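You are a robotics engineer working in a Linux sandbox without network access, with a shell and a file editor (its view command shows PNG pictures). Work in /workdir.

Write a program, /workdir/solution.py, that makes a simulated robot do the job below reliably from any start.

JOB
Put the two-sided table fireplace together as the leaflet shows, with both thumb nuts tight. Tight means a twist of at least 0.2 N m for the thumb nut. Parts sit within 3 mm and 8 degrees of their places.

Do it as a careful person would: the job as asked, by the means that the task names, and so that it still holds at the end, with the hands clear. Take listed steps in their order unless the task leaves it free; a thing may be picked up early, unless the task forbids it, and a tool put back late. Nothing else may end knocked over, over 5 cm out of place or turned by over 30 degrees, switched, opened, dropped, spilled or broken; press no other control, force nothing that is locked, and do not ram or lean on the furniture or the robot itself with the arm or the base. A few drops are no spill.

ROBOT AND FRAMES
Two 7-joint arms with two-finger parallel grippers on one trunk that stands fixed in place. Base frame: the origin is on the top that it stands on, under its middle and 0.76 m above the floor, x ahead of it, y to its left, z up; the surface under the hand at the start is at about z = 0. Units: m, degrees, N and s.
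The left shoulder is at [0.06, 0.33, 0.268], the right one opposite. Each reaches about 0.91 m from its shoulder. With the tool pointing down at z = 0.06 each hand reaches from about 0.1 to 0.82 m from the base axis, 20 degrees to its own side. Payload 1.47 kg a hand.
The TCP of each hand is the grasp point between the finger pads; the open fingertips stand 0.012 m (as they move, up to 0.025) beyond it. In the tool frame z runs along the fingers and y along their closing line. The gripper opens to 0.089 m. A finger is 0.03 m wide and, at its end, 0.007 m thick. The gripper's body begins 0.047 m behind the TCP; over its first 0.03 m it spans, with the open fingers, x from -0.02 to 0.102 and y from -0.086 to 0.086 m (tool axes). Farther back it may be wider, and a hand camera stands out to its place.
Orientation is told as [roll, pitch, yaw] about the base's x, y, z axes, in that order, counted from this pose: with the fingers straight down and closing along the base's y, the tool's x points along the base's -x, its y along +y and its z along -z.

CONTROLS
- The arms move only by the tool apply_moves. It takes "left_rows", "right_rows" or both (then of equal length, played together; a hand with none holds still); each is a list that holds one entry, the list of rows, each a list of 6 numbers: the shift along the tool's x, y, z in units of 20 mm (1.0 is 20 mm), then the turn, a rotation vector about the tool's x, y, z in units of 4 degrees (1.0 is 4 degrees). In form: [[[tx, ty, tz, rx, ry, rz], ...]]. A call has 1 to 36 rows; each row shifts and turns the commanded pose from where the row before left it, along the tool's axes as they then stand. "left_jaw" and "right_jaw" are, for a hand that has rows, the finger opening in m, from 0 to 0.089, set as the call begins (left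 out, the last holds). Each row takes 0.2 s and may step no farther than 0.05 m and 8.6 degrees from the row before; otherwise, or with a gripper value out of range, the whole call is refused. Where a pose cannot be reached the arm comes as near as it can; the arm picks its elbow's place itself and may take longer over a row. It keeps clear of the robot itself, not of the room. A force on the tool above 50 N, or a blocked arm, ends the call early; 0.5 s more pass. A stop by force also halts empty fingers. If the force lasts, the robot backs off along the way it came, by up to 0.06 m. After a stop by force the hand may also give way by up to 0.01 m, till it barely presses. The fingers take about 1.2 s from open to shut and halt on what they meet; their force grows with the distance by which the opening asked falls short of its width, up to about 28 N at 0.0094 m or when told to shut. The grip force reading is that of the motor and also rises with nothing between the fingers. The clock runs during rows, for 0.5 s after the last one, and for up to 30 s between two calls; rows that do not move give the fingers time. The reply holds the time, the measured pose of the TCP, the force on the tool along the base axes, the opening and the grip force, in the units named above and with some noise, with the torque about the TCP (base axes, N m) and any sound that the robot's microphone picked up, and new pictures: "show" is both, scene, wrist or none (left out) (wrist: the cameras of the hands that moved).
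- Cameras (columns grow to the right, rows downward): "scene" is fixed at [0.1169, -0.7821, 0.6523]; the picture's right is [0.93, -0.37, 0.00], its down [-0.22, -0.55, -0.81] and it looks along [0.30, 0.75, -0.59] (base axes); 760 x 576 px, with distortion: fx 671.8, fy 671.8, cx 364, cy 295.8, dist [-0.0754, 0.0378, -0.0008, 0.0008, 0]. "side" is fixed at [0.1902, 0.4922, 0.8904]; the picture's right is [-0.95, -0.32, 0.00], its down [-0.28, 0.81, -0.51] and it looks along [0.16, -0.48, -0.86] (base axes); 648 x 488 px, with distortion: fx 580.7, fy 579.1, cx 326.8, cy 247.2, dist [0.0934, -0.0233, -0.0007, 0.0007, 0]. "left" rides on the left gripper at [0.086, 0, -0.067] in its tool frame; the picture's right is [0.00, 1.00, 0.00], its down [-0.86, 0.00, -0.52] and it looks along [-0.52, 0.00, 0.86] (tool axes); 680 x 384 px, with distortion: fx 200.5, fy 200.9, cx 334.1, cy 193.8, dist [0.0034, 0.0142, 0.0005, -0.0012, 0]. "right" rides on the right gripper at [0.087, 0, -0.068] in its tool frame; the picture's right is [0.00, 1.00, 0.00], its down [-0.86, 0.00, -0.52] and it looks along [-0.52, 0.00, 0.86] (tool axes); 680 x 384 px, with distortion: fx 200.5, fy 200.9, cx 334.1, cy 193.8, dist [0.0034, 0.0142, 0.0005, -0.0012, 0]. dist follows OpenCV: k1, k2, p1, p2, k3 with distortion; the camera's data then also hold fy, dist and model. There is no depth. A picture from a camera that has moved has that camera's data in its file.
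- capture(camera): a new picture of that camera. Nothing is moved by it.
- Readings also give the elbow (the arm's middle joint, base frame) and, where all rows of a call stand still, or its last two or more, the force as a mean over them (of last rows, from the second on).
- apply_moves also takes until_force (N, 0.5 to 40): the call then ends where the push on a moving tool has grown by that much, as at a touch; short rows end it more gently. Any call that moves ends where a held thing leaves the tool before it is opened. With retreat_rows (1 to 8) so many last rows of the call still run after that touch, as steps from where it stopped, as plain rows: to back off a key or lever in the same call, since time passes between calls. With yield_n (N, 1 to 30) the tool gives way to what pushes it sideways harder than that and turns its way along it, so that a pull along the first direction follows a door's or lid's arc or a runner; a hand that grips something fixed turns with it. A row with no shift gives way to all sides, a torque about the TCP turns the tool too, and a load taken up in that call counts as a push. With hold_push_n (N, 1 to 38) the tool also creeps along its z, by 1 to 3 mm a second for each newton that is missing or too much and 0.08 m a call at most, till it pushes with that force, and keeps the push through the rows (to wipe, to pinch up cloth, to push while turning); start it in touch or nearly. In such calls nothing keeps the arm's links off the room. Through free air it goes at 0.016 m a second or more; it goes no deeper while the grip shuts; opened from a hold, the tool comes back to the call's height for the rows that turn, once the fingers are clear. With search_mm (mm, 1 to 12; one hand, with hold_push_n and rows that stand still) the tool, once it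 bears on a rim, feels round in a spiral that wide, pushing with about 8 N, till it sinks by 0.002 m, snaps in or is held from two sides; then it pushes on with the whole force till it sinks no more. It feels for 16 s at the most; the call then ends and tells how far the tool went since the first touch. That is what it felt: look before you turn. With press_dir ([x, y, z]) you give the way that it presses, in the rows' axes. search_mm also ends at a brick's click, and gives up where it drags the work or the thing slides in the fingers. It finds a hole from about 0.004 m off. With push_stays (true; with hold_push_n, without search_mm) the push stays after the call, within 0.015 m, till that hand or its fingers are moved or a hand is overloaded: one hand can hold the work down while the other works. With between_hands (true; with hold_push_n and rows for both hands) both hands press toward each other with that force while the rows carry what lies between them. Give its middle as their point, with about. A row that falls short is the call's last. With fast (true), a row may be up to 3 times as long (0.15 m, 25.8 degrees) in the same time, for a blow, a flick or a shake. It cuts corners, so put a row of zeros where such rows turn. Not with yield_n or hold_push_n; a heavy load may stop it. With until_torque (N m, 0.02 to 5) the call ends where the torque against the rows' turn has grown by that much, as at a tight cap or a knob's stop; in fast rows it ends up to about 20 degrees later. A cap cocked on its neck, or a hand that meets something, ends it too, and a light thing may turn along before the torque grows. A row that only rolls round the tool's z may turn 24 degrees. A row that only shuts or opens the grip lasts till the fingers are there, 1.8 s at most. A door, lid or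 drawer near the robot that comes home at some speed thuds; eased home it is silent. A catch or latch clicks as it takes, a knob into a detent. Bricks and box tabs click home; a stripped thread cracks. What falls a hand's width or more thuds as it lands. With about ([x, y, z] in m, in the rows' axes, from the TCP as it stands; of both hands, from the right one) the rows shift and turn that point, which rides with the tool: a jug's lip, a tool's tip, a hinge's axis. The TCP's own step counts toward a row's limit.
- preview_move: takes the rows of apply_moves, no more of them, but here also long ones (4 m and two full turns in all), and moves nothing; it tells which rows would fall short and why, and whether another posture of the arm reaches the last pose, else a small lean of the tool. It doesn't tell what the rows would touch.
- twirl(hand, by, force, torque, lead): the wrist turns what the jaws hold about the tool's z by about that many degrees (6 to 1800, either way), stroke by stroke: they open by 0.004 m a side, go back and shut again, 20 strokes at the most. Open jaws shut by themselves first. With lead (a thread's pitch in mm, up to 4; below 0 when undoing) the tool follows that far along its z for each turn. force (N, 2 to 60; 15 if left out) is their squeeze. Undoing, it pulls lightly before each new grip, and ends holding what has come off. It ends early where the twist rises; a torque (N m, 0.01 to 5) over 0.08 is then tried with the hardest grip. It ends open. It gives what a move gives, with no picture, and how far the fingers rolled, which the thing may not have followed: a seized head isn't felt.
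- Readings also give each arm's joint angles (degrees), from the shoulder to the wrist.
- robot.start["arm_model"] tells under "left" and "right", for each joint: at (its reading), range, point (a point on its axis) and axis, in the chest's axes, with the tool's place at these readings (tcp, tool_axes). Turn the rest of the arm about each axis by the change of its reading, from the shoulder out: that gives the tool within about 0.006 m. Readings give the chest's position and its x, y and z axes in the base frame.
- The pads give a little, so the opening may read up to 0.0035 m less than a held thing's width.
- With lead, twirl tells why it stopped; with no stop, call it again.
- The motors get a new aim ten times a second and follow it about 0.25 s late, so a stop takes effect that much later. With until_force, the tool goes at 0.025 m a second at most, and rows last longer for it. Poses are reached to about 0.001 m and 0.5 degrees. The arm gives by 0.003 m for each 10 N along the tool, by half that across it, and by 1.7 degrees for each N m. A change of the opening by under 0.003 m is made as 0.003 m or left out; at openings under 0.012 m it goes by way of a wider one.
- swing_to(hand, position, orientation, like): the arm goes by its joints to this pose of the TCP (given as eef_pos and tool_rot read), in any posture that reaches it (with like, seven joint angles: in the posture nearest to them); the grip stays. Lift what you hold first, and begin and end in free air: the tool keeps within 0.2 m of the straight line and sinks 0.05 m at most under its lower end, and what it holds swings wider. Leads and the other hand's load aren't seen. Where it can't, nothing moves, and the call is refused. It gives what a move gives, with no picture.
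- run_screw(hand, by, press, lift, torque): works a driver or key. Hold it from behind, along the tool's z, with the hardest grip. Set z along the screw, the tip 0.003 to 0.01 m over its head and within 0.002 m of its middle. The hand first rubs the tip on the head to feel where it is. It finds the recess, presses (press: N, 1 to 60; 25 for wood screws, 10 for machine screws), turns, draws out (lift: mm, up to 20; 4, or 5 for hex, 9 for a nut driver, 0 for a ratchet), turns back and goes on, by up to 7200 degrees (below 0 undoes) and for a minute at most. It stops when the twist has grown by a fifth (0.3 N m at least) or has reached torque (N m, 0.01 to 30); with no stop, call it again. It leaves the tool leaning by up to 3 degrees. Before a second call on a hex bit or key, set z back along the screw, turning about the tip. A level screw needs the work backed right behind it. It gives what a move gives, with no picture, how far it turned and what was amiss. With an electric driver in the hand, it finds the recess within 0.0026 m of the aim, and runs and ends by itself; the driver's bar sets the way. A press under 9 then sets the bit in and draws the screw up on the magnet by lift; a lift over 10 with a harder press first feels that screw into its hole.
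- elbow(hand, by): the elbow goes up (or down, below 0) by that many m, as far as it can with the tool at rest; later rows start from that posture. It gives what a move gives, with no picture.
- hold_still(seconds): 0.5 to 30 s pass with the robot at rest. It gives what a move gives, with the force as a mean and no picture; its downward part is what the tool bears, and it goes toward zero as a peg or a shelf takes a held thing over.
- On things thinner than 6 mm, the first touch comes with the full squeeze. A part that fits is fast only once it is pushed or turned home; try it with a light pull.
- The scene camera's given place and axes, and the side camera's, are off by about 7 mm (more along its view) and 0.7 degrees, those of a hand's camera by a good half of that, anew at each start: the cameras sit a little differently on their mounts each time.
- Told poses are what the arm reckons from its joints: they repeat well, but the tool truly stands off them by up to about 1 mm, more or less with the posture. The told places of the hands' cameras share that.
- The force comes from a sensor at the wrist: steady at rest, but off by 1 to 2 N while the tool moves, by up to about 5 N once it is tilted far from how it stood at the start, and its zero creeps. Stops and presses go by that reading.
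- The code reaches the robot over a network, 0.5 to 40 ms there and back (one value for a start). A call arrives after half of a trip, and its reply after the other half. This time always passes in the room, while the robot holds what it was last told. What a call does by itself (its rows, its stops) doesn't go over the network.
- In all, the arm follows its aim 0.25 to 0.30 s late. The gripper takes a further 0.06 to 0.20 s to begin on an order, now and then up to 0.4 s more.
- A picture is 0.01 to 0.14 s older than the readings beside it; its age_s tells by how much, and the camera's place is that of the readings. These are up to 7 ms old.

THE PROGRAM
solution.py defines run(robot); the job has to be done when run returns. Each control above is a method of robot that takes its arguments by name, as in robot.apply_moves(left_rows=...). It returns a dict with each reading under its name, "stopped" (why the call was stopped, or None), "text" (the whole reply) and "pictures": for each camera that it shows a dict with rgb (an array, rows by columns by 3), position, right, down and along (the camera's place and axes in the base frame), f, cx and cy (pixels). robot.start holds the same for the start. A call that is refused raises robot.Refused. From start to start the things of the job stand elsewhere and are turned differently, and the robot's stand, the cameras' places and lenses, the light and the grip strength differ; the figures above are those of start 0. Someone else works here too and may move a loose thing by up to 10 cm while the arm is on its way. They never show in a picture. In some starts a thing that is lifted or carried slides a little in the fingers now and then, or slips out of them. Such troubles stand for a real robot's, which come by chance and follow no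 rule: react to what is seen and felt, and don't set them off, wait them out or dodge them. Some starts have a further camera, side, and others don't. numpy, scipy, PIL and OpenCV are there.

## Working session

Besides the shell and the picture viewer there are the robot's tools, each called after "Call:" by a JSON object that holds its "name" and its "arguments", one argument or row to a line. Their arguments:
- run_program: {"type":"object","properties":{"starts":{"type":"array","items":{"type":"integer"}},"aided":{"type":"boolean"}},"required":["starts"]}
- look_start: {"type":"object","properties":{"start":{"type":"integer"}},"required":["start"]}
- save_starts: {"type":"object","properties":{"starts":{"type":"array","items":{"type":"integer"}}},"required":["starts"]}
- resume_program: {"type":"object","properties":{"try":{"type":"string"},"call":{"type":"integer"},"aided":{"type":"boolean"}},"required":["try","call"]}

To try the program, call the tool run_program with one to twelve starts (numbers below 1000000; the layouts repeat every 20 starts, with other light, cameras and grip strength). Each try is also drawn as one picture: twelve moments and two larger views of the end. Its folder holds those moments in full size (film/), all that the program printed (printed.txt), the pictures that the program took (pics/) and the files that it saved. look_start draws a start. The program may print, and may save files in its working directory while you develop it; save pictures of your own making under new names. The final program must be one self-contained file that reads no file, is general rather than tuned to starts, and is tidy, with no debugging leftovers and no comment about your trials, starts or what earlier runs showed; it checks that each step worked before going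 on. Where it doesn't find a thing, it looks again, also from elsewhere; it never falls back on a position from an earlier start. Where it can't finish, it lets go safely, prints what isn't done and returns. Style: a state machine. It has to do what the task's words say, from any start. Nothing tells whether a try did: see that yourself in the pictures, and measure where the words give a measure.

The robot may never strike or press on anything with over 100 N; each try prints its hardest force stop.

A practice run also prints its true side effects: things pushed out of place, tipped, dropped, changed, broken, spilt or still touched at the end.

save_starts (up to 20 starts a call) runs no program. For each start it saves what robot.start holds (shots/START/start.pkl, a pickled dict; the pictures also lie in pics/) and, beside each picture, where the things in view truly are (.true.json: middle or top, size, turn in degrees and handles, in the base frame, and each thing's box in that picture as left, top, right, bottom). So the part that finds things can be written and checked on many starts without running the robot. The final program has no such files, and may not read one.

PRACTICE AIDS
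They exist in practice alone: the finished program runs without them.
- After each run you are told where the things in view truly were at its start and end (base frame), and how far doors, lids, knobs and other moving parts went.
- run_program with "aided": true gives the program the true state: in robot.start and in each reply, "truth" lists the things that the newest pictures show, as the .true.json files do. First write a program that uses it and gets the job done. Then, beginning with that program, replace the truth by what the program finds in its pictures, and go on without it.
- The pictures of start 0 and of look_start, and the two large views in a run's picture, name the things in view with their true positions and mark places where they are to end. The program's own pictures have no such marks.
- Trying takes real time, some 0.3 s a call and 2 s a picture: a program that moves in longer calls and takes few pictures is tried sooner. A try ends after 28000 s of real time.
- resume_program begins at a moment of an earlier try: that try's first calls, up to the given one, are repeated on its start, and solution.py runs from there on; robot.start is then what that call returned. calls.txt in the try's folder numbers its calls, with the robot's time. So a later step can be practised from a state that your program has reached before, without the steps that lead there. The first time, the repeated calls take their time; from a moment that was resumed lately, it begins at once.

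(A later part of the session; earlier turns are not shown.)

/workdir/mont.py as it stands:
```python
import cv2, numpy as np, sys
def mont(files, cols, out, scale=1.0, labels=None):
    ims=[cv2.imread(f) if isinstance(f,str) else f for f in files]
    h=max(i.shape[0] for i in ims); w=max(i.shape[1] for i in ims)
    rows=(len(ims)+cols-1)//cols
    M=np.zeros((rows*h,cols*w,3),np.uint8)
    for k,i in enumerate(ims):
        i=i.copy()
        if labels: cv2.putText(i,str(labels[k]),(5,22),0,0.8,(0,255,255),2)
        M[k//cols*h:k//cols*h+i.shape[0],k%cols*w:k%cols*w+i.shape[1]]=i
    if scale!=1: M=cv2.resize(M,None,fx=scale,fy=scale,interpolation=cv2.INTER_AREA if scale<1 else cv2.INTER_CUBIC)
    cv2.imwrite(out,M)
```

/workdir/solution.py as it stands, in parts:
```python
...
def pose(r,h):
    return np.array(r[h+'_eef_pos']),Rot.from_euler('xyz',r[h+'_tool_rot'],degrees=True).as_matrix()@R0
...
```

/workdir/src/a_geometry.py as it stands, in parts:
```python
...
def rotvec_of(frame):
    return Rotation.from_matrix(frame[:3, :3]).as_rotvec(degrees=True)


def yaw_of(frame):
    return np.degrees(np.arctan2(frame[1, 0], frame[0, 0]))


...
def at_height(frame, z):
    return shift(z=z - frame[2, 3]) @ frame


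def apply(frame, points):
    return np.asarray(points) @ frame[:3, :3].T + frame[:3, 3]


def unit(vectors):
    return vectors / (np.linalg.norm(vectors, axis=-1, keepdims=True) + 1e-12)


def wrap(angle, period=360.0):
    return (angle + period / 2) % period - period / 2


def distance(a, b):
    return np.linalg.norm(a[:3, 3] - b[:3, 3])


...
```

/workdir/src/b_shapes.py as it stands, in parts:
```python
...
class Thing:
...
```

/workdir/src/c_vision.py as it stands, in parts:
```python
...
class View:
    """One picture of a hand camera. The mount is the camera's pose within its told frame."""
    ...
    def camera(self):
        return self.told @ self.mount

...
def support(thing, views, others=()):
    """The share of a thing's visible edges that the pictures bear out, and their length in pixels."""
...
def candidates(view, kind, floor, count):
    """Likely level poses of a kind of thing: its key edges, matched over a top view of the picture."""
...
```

View /workdir/v/a.png

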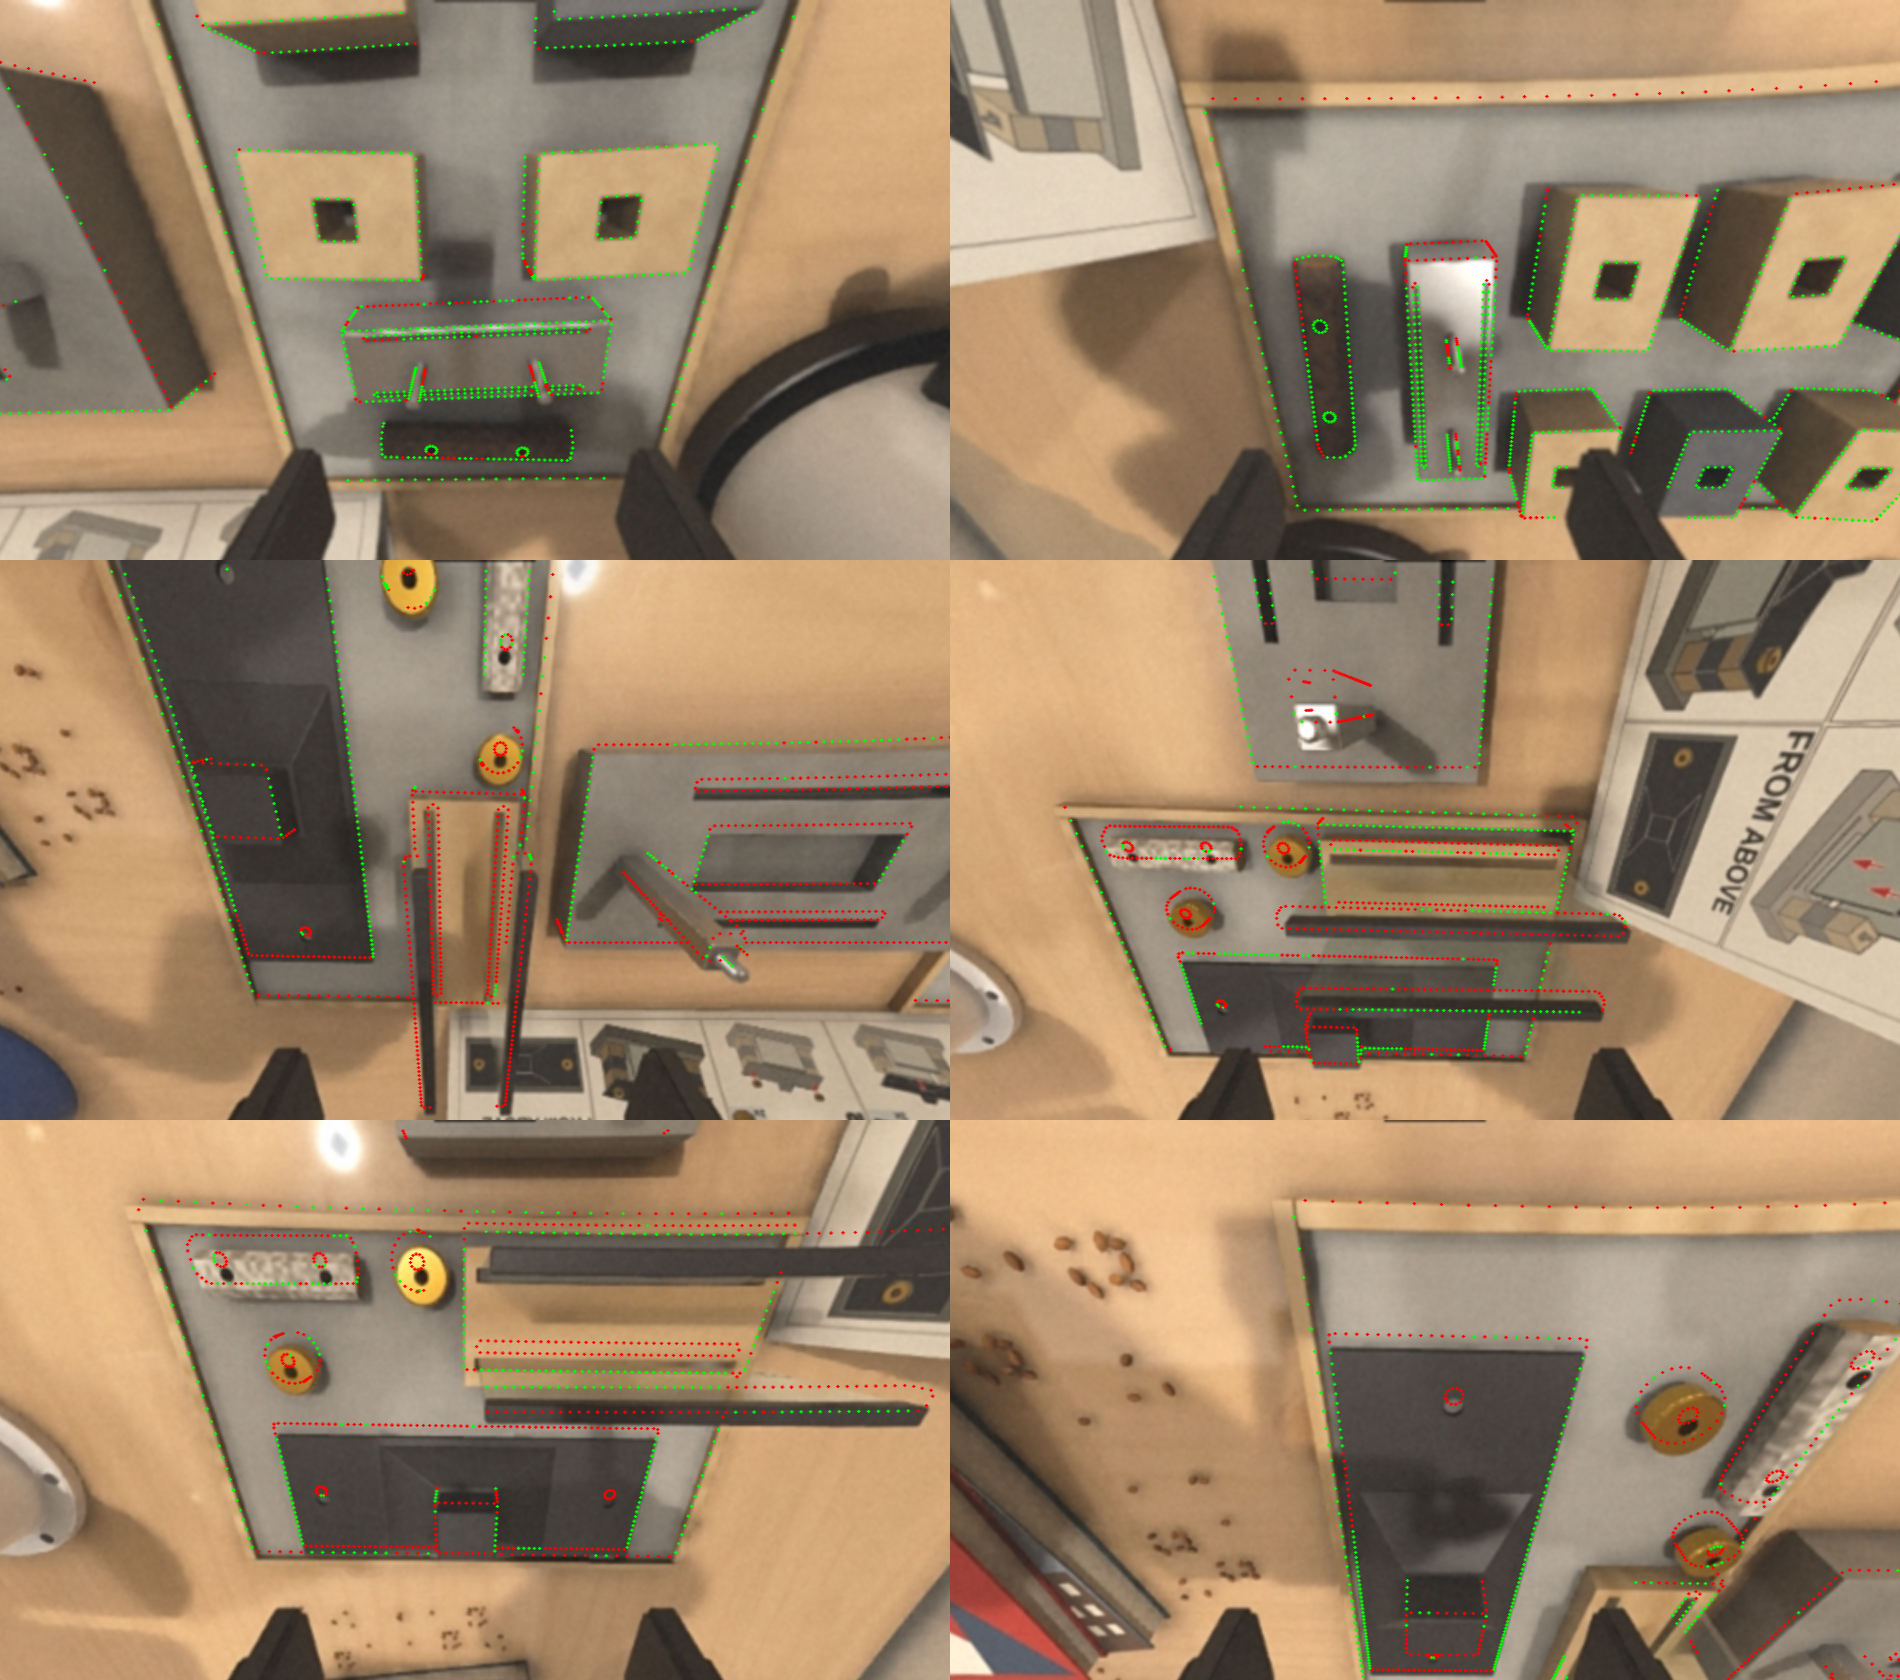

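```bash
cd /workdir
cat > src/d_arm.py <<'E'
# ---------------------------------------------------------------------------------------------
# Moving
# ---------------------------------------------------------------------------------------------

FULL_OPEN = 0.089
UPPER_ARM, FOREARM, WRIST_OFFSET, WRIST_DROP = 0.2977, 0.3512, 0.076, 0.2468


class Trouble(Exception):
    """A step did not work as planned."""


def hand_down(x, y, z, yaw):
    return pose((x, y, z), (0, 0, yaw)) @ DOWN


class Arm:
    """One arm with its gripper and camera. The aim is the pose that it was last told to take."""

    def __init__(self, robot, name):
        self.robot, self.name = robot, name
        self.side = 1 if name == "left" else -1
        self.reading = robot.start
        self.aim = self.tool
        self.mount = np.eye(4)
        model = robot.start["arm_model"][name]
        chest = np.eye(4)
        chest[:3, :3], chest[:3, 3] = np.transpose(robot.start["chest axes"]), robot.start["chest position"]
        self.rest, self.limits = np.array(model["at"]), np.array(model["range"])
        self.points = apply(chest, model["point"])
        self.axes = unit(np.array(model["axis"]) @ chest[:3, :3].T)
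        self.home = np.eye(4)
        self.home[:3, :3], self.home[:3, 3] = np.transpose(model["tool_axes"]), model["tcp"]
        self.home = chest @ self.home

    def read(self, key):
        return np.array(self.reading[f"{self.name}_{key}"])

    @property
    def tool(self):
        turned = Rotation.from_euler("xyz", self.read("tool_rot"), degrees=True)
        return pose(self.read("eef_pos"), turned.as_rotvec(degrees=True)) @ DOWN

    @property
    def opening(self):
        return float(self.read("grip_width"))

    def forward(self, joints):
        """The tool's pose, and a point on each joint's axis with that axis."""
        frame, points, axes = np.eye(4), [], []
        for point, axis, angle in zip(self.points, self.axes, joints - self.rest):
            points.append(apply(frame, point))
            axes.append(frame[:3, :3] @ axis)
            frame = frame @ pose(point, axis * angle) @ pose(-point)
        return frame @ self.home, np.array(points), np.array(axes)

    def posture(self, tool):
        """The joints that reach a pose with the elbow straight up and room to spare, or None."""
        wrist = tool[:3, 3] - WRIST_DROP * tool[:3, 2] - self.points[0]
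        out, up = np.hypot(*wrist[:2]) - WRIST_OFFSET, wrist[2]
        stretch = np.hypot(out, up)
        if out < 0.1 or not 0.13 < stretch < UPPER_ARM + FOREARM - 0.015:
            return None
        upper, fore = (np.degrees(np.arctan2(out, up) + sign * np.arccos((a * a + stretch ** 2 - b * b) / (2 * a * stretch)))
                       for sign, a, b in ((-1, UPPER_ARM, FOREARM), (1, FOREARM, UPPER_ARM)))
        bearing = np.degrees(np.arctan2(wrist[1], wrist[0]))
        roll = (self.side * (yaw_of(tool @ DOWN) - bearing)) % 360 - 180
        joints = np.array([-self.side * bearing, upper - 10.2, 0, fore - upper + 23, 0, 167.2 - fore, roll])
        for _ in range(12):
            reached, points, axes = self.forward(joints)
            miss = np.concatenate([tool[:3, 3] - reached[:3, 3], np.radians(rotvec_of(tool @ inv(reached)))])
            if np.abs(miss).max() < 5e-4:
                joints[6] = wrap(joints[6])
                spare = np.minimum(joints - self.limits[:, 0], self.limits[:, 1] - joints)
                return joints if (spare > (5, 5, 5, 2.5, 5, 5, 6)).all() and joints[5] > 8 else None
            change = np.hstack([np.cross(axes, reached[:3, 3] - points), axes]).T * (np.arange(7) != 2)
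            joints = joints + np.clip(np.degrees(np.linalg.lstsq(change, miss, rcond=None)[0]), -20, 20)
        return None

    def call(self, control, **arguments):
        try:
            self.reading = getattr(self.robot, control)(**arguments)
        except self.robot.Refused as refusal:
            raise Trouble(f"the {self.name} arm refused a move: {refusal}") from refusal
        return self.reading.get("stopped")

    def arrived(self, stopped):
        if stopped or distance(self.tool, self.aim) > 0.004:
            self.aim = self.tool
            raise Trouble(f"the {self.name} hand did not get where it was sent ({stopped})")

    def swing(self, tool):
        """Go through free air by the joints, ending with the elbow up."""
        joints = self.posture(tool)
        if joints is None:
            raise Trouble(f"a pose is out of the {self.name} arm's reach")
        angles = Rotation.from_matrix((tool @ DOWN)[:3, :3]).as_euler("xyz", degrees=True)
        stopped = self.call("swing_to", hand=self.name, position=tool[:3, 3].tolist(), orientation=angles.tolist(),
                            like=joints.tolist())
        self.aim = tool
        self.arrived(stopped)

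    def send(self, goals, step=0.04, jaw=None, still=0, **options):
        """Play straight rows through the goals in one call; returns why it stopped early, or None."""
        rows, start = [], self.aim
        for goal in goals:
            way, spin = goal[:3, 3] - start[:3, 3], rotvec_of(inv(start) @ goal)
            count = int(max(1, np.ceil(np.linalg.norm(way) / step), np.ceil(np.linalg.norm(spin) / 8)))
            for i in range(count):
                axes = (start @ pose(rotvec=spin * i / count))[:3, :3]
                rows.append([*(way @ axes / count / 0.02), *(spin / count / 4)])
            start = goal
        options[f"{self.name}_rows"] = [np.round(rows + [[0] * 6] * still, 6).tolist()]
        if jaw is not None:
            options[f"{self.name}_jaw"] = float(np.clip(jaw, 0, FULL_OPEN))
        stopped = self.call("apply_moves", **options)
        self.aim = start
        return stopped

    def move(self, *goals, **options):
        self.arrived(self.send(goals, **options))

    def feel(self, goal, force, step=0.004):
        """Move in a straight line until something resists; tells whether it did."""
        start = self.aim
        way = goal[:3, 3] - start[:3, 3]
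        stopped = self.send([goal], max(step, np.linalg.norm(way) / 35), until_force=force)
        if stopped:
            done = (self.tool[:3, 3] - start[:3, 3]) @ way / (way @ way)
            self.aim = pose((done - 1) * way) @ goal
        return bool(stopped)

    def grip(self, opening):
        self.move(self.aim, jaw=opening)

    def rise(self, z, **options):
        if self.aim[2, 3] < z - 0.002:
            self.move(at_height(self.aim, z), **options)

    def travel(self, tool, height):
        """Go up to a safe height, across, and down to a pose."""
        self.rise(height)
        above = at_height(tool, max(height, tool[2, 3]))
        self.swing(above)
        if above[2, 3] > tool[2, 3]:
            self.move(tool)

    def view(self, picture):
        return View(picture, self.tool, self.opening, self.mount)

    def look(self):
        return self.view(self.robot.capture(camera=self.name)["pictures"][self.name])


E
cat > build.sh <<'E'
#!/bin/bash
cd /workdir; cat src/[a-w]_*.py "$@" > solution.py; python3 -m py_compile solution.py && wc -l solution.py
E
chmod +x build.sh
cat > x_survey.py <<'E'
def run(robot):
    import pickle
    arms=[Arm(robot,n) for n in('left','right')]
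    best=[]
    for a in arms:
        v=a.view(robot.start['pictures'][a.name])
        for p in candidates(v,'plinth',0,3):
            t=Thing('plinth',p);fit(t,[v],(),FREE,(5,4,3,2,2));best.append((support(t,[v])[0],a.name,p))
    best.sort(key=lambda b:-b[0]);print([(round(b[0],2),b[1],b[2][:2,3].round(3)) for b in best])
    px,py=best[0][2][:2,3];log=[]
    def park(a):
        az=np.arcsin(np.clip((py*a.side+0.53-0.33)/0.33,0,0.8))
        a.travel(hand_down(.06+.33*np.cos(az),a.side*(.33+.33*np.sin(az)),.42,90*a.side),.3)
    for a in arms:
        park(arms[1] if a is arms[0] else arms[0]);s=a.side
        for dx,dy,z,yaw in((-.06,-.05,.21,10),(0,-.1,.3,90),(-.04,.15,.26,90),(.08,.26,.26,180),(.07,.07,.21,180)):
            y=np.radians(yaw*s);a.travel(hand_down(px+dx+.086*np.cos(y),py+s*dy+.086*np.sin(y),z,yaw*s),.21)
            r=dict(a.reading);r['pictures']=robot.capture(camera=a.name)['pictures'];log.append((a.name,r))
    park(arms[1])
    pickle.dump(log,open('log.pkl','wb'))
E
./build.sh x_survey.py
```

```text
738 solution.py
```

Call:
{"name": "run_program", "arguments": {
  "starts": [1,5,10,12,17,11]
}}

```text
start 1: the program ran to its end; ended at 39 s after 25 calls; force stops 0; side effects: none; picture: runs/004_start1/film.png
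truly, at the start (base frame, m): burner middle [0.391, 0.175, 0.035], turned -89.0 degrees; brown log middle [0.449, 0.174, 0.014], turned -93.0 degrees; white log middle [0.169, -0.232, 0.009], turned 39.0 degrees; sandstone block middle [0.194, 0.225, 0.023], turned -3.0 degrees; sandstone block middle [0.333, 0.127, 0.023], turned -2.0 degrees; slate block middle [0.194, 0.152, 0.023], turned 4.0 degrees; slate block middle [0.264, 0.205, 0.023], turned -151.0 degrees; sandstone block middle [0.334, 0.223, 0.023], turned 1.0 degrees; sandstone block middle [0.263, 0.128, 0.023], turned 2.0 degrees; glass pane middle [0.415, -0.265, 0.066], turned 0.0 degrees; glass pane middle [0.415, -0.307, 0.066], turned 0.0 degrees; fireplace hood middle [0.34, -0.405, 0.029], turned 0.0 degrees; thumb nut middle [0.258, -0.296, 0.013], turned 1.0 degrees; thumb nut middle [0.3, -0.307, 0.013], turned 175.0 degrees; kettle lid middle [0.484, 0.396, 0.215], turned to -0.0 degrees (shut 0.0, open 82.0); fireplace plinth middle [0.37, -0.085, 0.078], turned -90.0 degrees
truly, at the end (base frame, m): burner middle [0.391, 0.175, 0.035], turned -89.0 degrees; brown log middle [0.449, 0.174, 0.014], turned -93.0 degrees; white log middle [0.169, -0.232, 0.009], turned 39.0 degrees; sandstone block middle [0.194, 0.225, 0.023], turned -3.0 degrees; sandstone block middle [0.333, 0.127, 0.023], turned -2.0 degrees; slate block middle [0.194, 0.152, 0.023], turned 4.0 degrees; slate block middle [0.264, 0.205, 0.023], turned -151.0 degrees; sandstone block middle [0.334, 0.223, 0.023], turned 1.0 degrees; sandstone block middle [0.263, 0.128, 0.023], turned 2.0 degrees; glass pane middle [0.415, -0.265, 0.066], turned 0.0 degrees; glass pane middle [0.415, -0.307, 0.066], turned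 0.0 degrees; fireplace hood middle [0.34, -0.405, 0.029], turned 0.0 degrees; thumb nut middle [0.258, -0.296, 0.013], turned 1.0 degrees; thumb nut middle [0.3, -0.307, 0.013], turned 175.0 degrees; kettle lid middle [0.484, 0.396, 0.215], turned to -0.0 degrees (shut 0.0, open 82.0); kettle middle [0.457, 0.404, 0.114], turned 165.0 degrees
truly, parts that move: kettle lid turns from 0 (shut) to 82 (open) degrees: -0 at the start, -0 to -0 on the way, -0 at the end
[(np.float64(0.84), 'right', array([ 0.369, -0.082])), (np.float64(0.78), 'left', array([ 0.363, -0.082])), (np.float64(0.38), 'left', array([ 0.339, -0.082])), (np.float64(0.33), 'right', array([ 0.345, -0.082])), (np.float64(0.32), 'right', array([ 0.393, -0.082])), (np.float64(0.31), 'left', array([ 0.285, -0.082]))]

start 5: the program ran to its end; ended at 36 s after 25 calls; force stops 0; side effects: none; picture: runs/004_start5/film.png
truly, at the start (base frame, m): burner middle [0.422, 0.191, 0.035], turned 79.0 degrees; brown log middle [0.477, 0.173, 0.014], turned -92.0 degrees; white log middle [0.295, -0.27, 0.014], turned 0.0 degrees; sandstone block middle [0.221, 0.223, 0.023], turned -2.0 degrees; sandstone block middle [0.361, 0.126, 0.023], turned -1.0 degrees; slate block middle [0.221, 0.127, 0.023], turned 0.0 degrees; slate block middle [0.291, 0.222, 0.023], turned 1.0 degrees; sandstone block middle [0.361, 0.222, 0.023], turned 2.0 degrees; sandstone block middle [0.293, 0.145, 0.023], turned -101.0 degrees; glass pane middle [0.465, -0.266, 0.066], turned 0.0 degrees; glass pane middle [0.465, -0.308, 0.066], turned 0.0 degrees; fireplace hood middle [0.39, -0.405, 0.029], turned 0.0 degrees; thumb nut middle [0.262, -0.319, 0.013], turned 90.0 degrees; thumb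 nut middle [0.363, -0.315, 0.013], turned 154.0 degrees; fireplace plinth middle [0.42, -0.085, 0.078], turned -90.0 degrees; kettle lid middle [0.534, 0.396, 0.215], turned to -0.0 degrees (shut 0.0, open 82.0)
truly, at the end (base frame, m): burner middle [0.422, 0.191, 0.035], turned 79.0 degrees; brown log middle [0.477, 0.173, 0.014], turned -92.0 degrees; white log middle [0.295, -0.27, 0.014], turned 0.0 degrees; sandstone block middle [0.221, 0.223, 0.023], turned -2.0 degrees; sandstone block middle [0.361, 0.126, 0.023], turned -1.0 degrees; slate block middle [0.221, 0.127, 0.023], turned 0.0 degrees; slate block middle [0.291, 0.222, 0.023], turned 1.0 degrees; sandstone block middle [0.361, 0.222, 0.023], turned 2.0 degrees; sandstone block middle [0.293, 0.145, 0.023], turned -101.0 degrees; glass pane middle [0.465, -0.266, 0.066], turned 0.0 degrees; glass pane middle [0.465, -0.308, 0.066], turned 0.0 degrees; fireplace hood middle [0.39, -0.405, 0.029], turned 0.0 degrees; thumb nut middle [0.262, -0.319, 0.013], turned 90.0 degrees; thumb nut middle [0.363, -0.315, 0.013], turned 154.0 degrees; kettle lid middle [0.534, 0.396, 0.215], turned to -0.0 degrees (shut 0.0, open 82.0); water jug middle [0.29, 0.47, 0.105], turned 110.0 degrees
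truly, parts that move: kettle lid turns from 0 (shut) to 82 (open) degrees: -0 at the start, -0 to -0 on the way, -0 at the end
[(np.float64(0.86), 'left', array([ 0.423, -0.09 ])), (np.float64(0.83), 'right', array([ 0.422, -0.094])), (np.float64(0.46), 'left', array([ 0.396, -0.09 ])), (np.float64(0.44), 'right', array([ 0.398, -0.094])), (np.float64(0.33), 'right', array([ 0.344, -0.097])), (np.float64(0.31), 'left', array([ 0.345, -0.09 ]))]

start 10: the program ran to its end; ended at 44 s after 26 calls; force stops 0; side effects: none; picture: runs/004_start10/film.png
truly, at the start (base frame, m): burner middle [0.473, 0.329, 0.035], turned -89.0 degrees; brown log middle [0.516, 0.333, 0.014], turned -92.0 degrees; white log middle [0.295, -0.12, 0.014], turned 0.0 degrees; sandstone block middle [0.26, 0.381, 0.023], turned -2.0 degrees; sandstone block middle [0.4, 0.285, 0.023], turned -1.0 degrees; slate block middle [0.26, 0.285, 0.023], turned 0.0 degrees; slate block middle [0.33, 0.381, 0.023], turned 1.0 degrees; sandstone block middle [0.4, 0.381, 0.023], turned 2.0 degrees; sandstone block middle [0.33, 0.285, 0.023], turned 3.0 degrees; glass pane middle [0.465, -0.116, 0.066], turned 0.0 degrees; glass pane middle [0.465, -0.158, 0.066], turned 0.0 degrees; fireplace hood middle [0.39, -0.255, 0.029], turned 0.0 degrees; thumb nut middle [0.262, -0.169, 0.013], turned 90.0 degrees; thumb nut middle [0.332, -0.169, 0.013], turned 90.0 degrees; kettle lid middle [0.534, 0.546, 0.215], turned to -0.0 degrees (shut 0.0, open 82.0); fireplace plinth middle [0.42, 0.065, 0.078], turned -90.0 degrees
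truly, at the end (base frame, m): burner middle [0.473, 0.329, 0.035], turned -89.0 degrees; brown log middle [0.516, 0.333, 0.014], turned -92.0 degrees; white log middle [0.295, -0.12, 0.014], turned 0.0 degrees; sandstone block middle [0.26, 0.381, 0.023], turned -2.0 degrees; sandstone block middle [0.4, 0.285, 0.023], turned -1.0 degrees; slate block middle [0.26, 0.285, 0.023], turned 0.0 degrees; slate block middle [0.33, 0.381, 0.023], turned 1.0 degrees; sandstone block middle [0.4, 0.381, 0.023], turned 2.0 degrees; sandstone block middle [0.33, 0.285, 0.023], turned 3.0 degrees; glass pane middle [0.465, -0.116, 0.066], turned 0.0 degrees; glass pane middle [0.465, -0.158, 0.066], turned 0.0 degrees; fireplace hood middle [0.39, -0.255, 0.029], turned 0.0 degrees; thumb nut middle [0.262, -0.169, 0.013], turned 90.0 degrees; thumb nut middle [0.332, -0.169, 0.013], turned 90.0 degrees; water jug middle [0.29, 0.62, 0.105], turned 110.0 degrees; kettle lid middle [0.534, 0.546, 0.215], turned to -0.0 degrees (shut 0.0, open 82.0)
truly, parts that move: kettle lid turns from 0 (shut) to 82 (open) degrees: -0 at the start, -0 to -0 on the way, -0 at the end
[(np.float64(0.85), 'left', array([0.426, 0.071])), (np.float64(0.82), 'right', array([0.423, 0.064])), (np.float64(0.5), 'left', array([0.426, 0.116])), (np.float64(0.31), 'right', array([0.399, 0.061])), (np.float64(0.28), 'left', array([0.399, 0.071])), (np.float64(0.28), 'right', array([0.447, 0.061]))]

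start 12: the program ran to its end; ended at 39 s after 25 calls; force stops 0; side effects: none; picture: runs/004_start12/film.png
truly, at the start (base frame, m): burner middle [0.458, 0.133, 0.035], turned -88.0 degrees; brown log middle [0.516, 0.133, 0.014], turned -92.0 degrees; white log middle [0.295, -0.32, 0.014], turned 0.0 degrees; sandstone block middle [0.258, 0.205, 0.023], turned -174.0 degrees; sandstone block middle [0.4, 0.085, 0.023], turned -1.0 degrees; slate block middle [0.26, 0.085, 0.023], turned 0.0 degrees; slate block middle [0.325, 0.208, 0.023], turned 0.0 degrees; sandstone block middle [0.4, 0.181, 0.023], turned 2.0 degrees; sandstone block middle [0.33, 0.085, 0.023], turned 3.0 degrees; glass pane middle [0.465, -0.315, 0.066], turned 0.0 degrees; glass pane middle [0.465, -0.357, 0.066], turned 0.0 degrees; fireplace hood middle [0.39, -0.455, 0.029], turned 0.0 degrees; thumb nut middle [0.262, -0.369, 0.013], turned 90.0 degrees; thumb nut middle [0.332, -0.369, 0.013], turned 90.0 degrees; fireplace plinth middle [0.42, -0.135, 0.078], turned -90.0 degrees; kettle lid middle [0.534, 0.346, 0.215], turned to -0.0 degrees (shut 0.0, open 82.0)
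truly, at the end (base frame, m): burner middle [0.458, 0.133, 0.035], turned -88.0 degrees; brown log middle [0.516, 0.133, 0.014], turned -92.0 degrees; white log middle [0.295, -0.32, 0.014], turned 0.0 degrees; sandstone block middle [0.258, 0.205, 0.023], turned -174.0 degrees; sandstone block middle [0.4, 0.085, 0.023], turned -1.0 degrees; slate block middle [0.26, 0.085, 0.023], turned 0.0 degrees; slate block middle [0.325, 0.208, 0.023], turned 0.0 degrees; sandstone block middle [0.4, 0.181, 0.023], turned 2.0 degrees; sandstone block middle [0.33, 0.085, 0.023], turned 3.0 degrees; glass pane middle [0.465, -0.315, 0.066], turned 0.0 degrees; glass pane middle [0.465, -0.357, 0.066], turned 0.0 degrees; fireplace hood middle [0.39, -0.455, 0.029], turned 0.0 degrees; thumb nut middle [0.262, -0.369, 0.013], turned 90.0 degrees; thumb nut middle [0.332, -0.369, 0.013], turned 90.0 degrees; kettle lid middle [0.534, 0.346, 0.215], turned to -0.0 degrees (shut 0.0, open 82.0); water jug middle [0.29, 0.42, 0.105], turned 110.0 degrees
truly, parts that move: kettle lid turns from 0 (shut) to 82 (open) degrees: -0 at the start, -0 to -0 on the way, -0 at the end
[(np.float64(0.86), 'right', array([ 0.416, -0.141])), (np.float64(0.78), 'left', array([ 0.422, -0.135])), (np.float64(0.35), 'right', array([ 0.392, -0.141])), (np.float64(0.3), 'left', array([ 0.395, -0.096])), (np.float64(0.3), 'left', array([ 0.398, -0.135])), (np.float64(0.29), 'right', array([ 0.44 , -0.141]))]

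start 17: the program ran to its end; ended at 44 s after 25 calls; force stops 0; side effects: none; picture: runs/004_start17/film.png
truly, at the start (base frame, m): burner middle [0.383, 0.222, 0.035], turned -89.0 degrees; brown log middle [0.441, 0.221, 0.014], turned -93.0 degrees; white log middle [0.245, -0.22, 0.014], turned 0.0 degrees; sandstone block middle [0.186, 0.273, 0.023], turned -3.0 degrees; sandstone block middle [0.324, 0.175, 0.023], turned -2.0 degrees; slate block middle [0.184, 0.177, 0.023], turned -1.0 degrees; slate block middle [0.258, 0.286, 0.023], turned 156.0 degrees; sandstone block middle [0.326, 0.271, 0.023], turned 1.0 degrees; sandstone block middle [0.254, 0.176, 0.023], turned 2.0 degrees; glass pane middle [0.415, -0.216, 0.066], turned 0.0 degrees; glass pane middle [0.415, -0.258, 0.066], turned 0.0 degrees; fireplace hood middle [0.34, -0.355, 0.029], turned 0.0 degrees; thumb nut middle [0.212, -0.269, 0.013], turned 90.0 degrees; thumb nut middle [0.282, -0.269, 0.013], turned 90.0 degrees; kettle lid middle [0.484, 0.446, 0.215], turned to -0.0 degrees (shut 0.0, open 82.0); kettle middle [0.457, 0.453, 0.114], turned 165.0 degrees
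truly, at the end (base frame, m): burner middle [0.383, 0.222, 0.035], turned -89.0 degrees; brown log middle [0.441, 0.221, 0.014], turned -93.0 degrees; white log middle [0.245, -0.22, 0.014], turned 0.0 degrees; sandstone block middle [0.186, 0.273, 0.023], turned -3.0 degrees; sandstone block middle [0.324, 0.175, 0.023], turned -2.0 degrees; slate block middle [0.184, 0.177, 0.023], turned -1.0 degrees; slate block middle [0.258, 0.286, 0.023], turned 156.0 degrees; sandstone block middle [0.326, 0.271, 0.023], turned 1.0 degrees; sandstone block middle [0.254, 0.176, 0.023], turned 2.0 degrees; glass pane middle [0.415, -0.216, 0.066], turned 0.0 degrees; glass pane middle [0.415, -0.258, 0.066], turned 0.0 degrees; fireplace hood middle [0.34, -0.355, 0.029], turned 0.0 degrees; thumb nut middle [0.212, -0.269, 0.013], turned 90.0 degrees; thumb nut middle [0.282, -0.269, 0.013], turned 90.0 degrees; kettle lid middle [0.484, 0.446, 0.215], turned to -0.0 degrees (shut 0.0, open 82.0); water jug middle [0.24, 0.52, 0.105], turned 110.0 degrees
truly, parts that move: kettle lid turns from 0 (shut) to 82 (open) degrees: -0 at the start, -0 to -0 on the way, -0 at the end
[(np.float64(0.88), 'left', array([ 0.371, -0.038])), (np.float64(0.86), 'right', array([ 0.374, -0.035])), (np.float64(0.4), 'left', array([ 0.395, -0.038])), (np.float64(0.37), 'right', array([ 0.35 , -0.035])), (np.float64(0.36), 'right', array([ 0.359, -0.341])), (np.float64(0.35), 'left', array([ 0.395, -0.002]))]

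start 11: the program ran to its end; ended at 42 s after 25 calls; force stops 0; side effects: none; picture: runs/004_start11/film.png
truly, at the start (base frame, m): burner middle [0.45, 0.196, 0.035], turned 95.0 degrees; brown log middle [0.504, 0.174, 0.014], turned -92.0 degrees; white log middle [0.292, -0.305, 0.014], turned -1.0 degrees; sandstone block middle [0.248, 0.223, 0.023], turned -2.0 degrees; sandstone block middle [0.388, 0.126, 0.023], turned -1.0 degrees; slate block middle [0.248, 0.127, 0.023], turned 0.0 degrees; slate block middle [0.318, 0.222, 0.023], turned 1.0 degrees; sandstone block middle [0.388, 0.222, 0.023], turned 2.0 degrees; sandstone block middle [0.318, 0.126, 0.023], turned 3.0 degrees; glass pane middle [0.463, -0.304, 0.066], turned -1.0 degrees; glass pane middle [0.462, -0.346, 0.066], turned -1.0 degrees; fireplace hood middle [0.384, -0.442, 0.029], turned -1.0 degrees; thumb nut middle [0.258, -0.353, 0.013], turned 89.0 degrees; thumb nut middle [0.3, -0.343, 0.013], turned -1.0 degrees; fireplace plinth middle [0.42, -0.085, 0.078], turned -90.0 degrees; fireplace parts tray middle [0.386, -0.39, 0.012], turned -91.0 degrees
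truly, at the end (base frame, m): burner middle [0.45, 0.196, 0.035], turned 95.0 degrees; brown log middle [0.504, 0.174, 0.014], turned -92.0 degrees; white log middle [0.292, -0.305, 0.014], turned -1.0 degrees; sandstone block middle [0.248, 0.223, 0.023], turned -2.0 degrees; sandstone block middle [0.388, 0.126, 0.023], turned -1.0 degrees; slate block middle [0.248, 0.127, 0.023], turned 0.0 degrees; slate block middle [0.318, 0.222, 0.023], turned 1.0 degrees; sandstone block middle [0.388, 0.222, 0.023], turned 2.0 degrees; sandstone block middle [0.318, 0.126, 0.023], turned 3.0 degrees; glass pane middle [0.463, -0.304, 0.066], turned -1.0 degrees; glass pane middle [0.462, -0.346, 0.066], turned -1.0 degrees; fireplace hood middle [0.384, -0.442, 0.029], turned -1.0 degrees; thumb nut middle [0.258, -0.353, 0.013], turned 89.0 degrees; thumb nut middle [0.3, -0.343, 0.013], turned -1.0 degrees; kettle lid middle [0.534, 0.396, 0.215], turned to -0.0 degrees (shut 0.0, open 82.0); water jug middle [0.29, 0.47, 0.105], turned 110.0 degrees
truly, parts that move: kettle lid turns from 0 (shut) to 82 (open) degrees: -0 at the start, -0 to -0 on the way, -0 at the end
[(np.float64(0.81), 'right', array([ 0.417, -0.085])), (np.float64(0.78), 'left', array([ 0.422, -0.086])), (np.float64(0.44), 'right', array([ 0.417, -0.133])), (np.float64(0.4), 'right', array([ 0.39 , -0.085])), (np.float64(0.37), 'left', array([0.485, 0.175])), (np.float64(0.36), 'left', array([ 0.395, -0.086]))]
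```

```bash
cd /workdir && ls && cat build.sh && wc -l src/*.py *.py
```

```text
__pycache__
build.sh
dl.py
dv.py
kin.py
mont.py
pics
runs
shapefit.py
shots
solution.py
src
start0
t1.py
truth.py
v
x_survey.py
#!/bin/bash
cd /workdir; cat src/[a-w]_*.py "$@" > solution.py; python3 -m py_compile solution.py && wc -l solution.py
   92 src/a_geometry.py
  231 src/b_shapes.py
  241 src/c_vision.py
  154 src/d_arm.py
   25 dl.py
   24 dv.py
   21 kin.py
   12 mont.py
   90 shapefit.py
  738 solution.py
   13 t1.py
    7 truth.py
   20 x_survey.py
 1668 total
```

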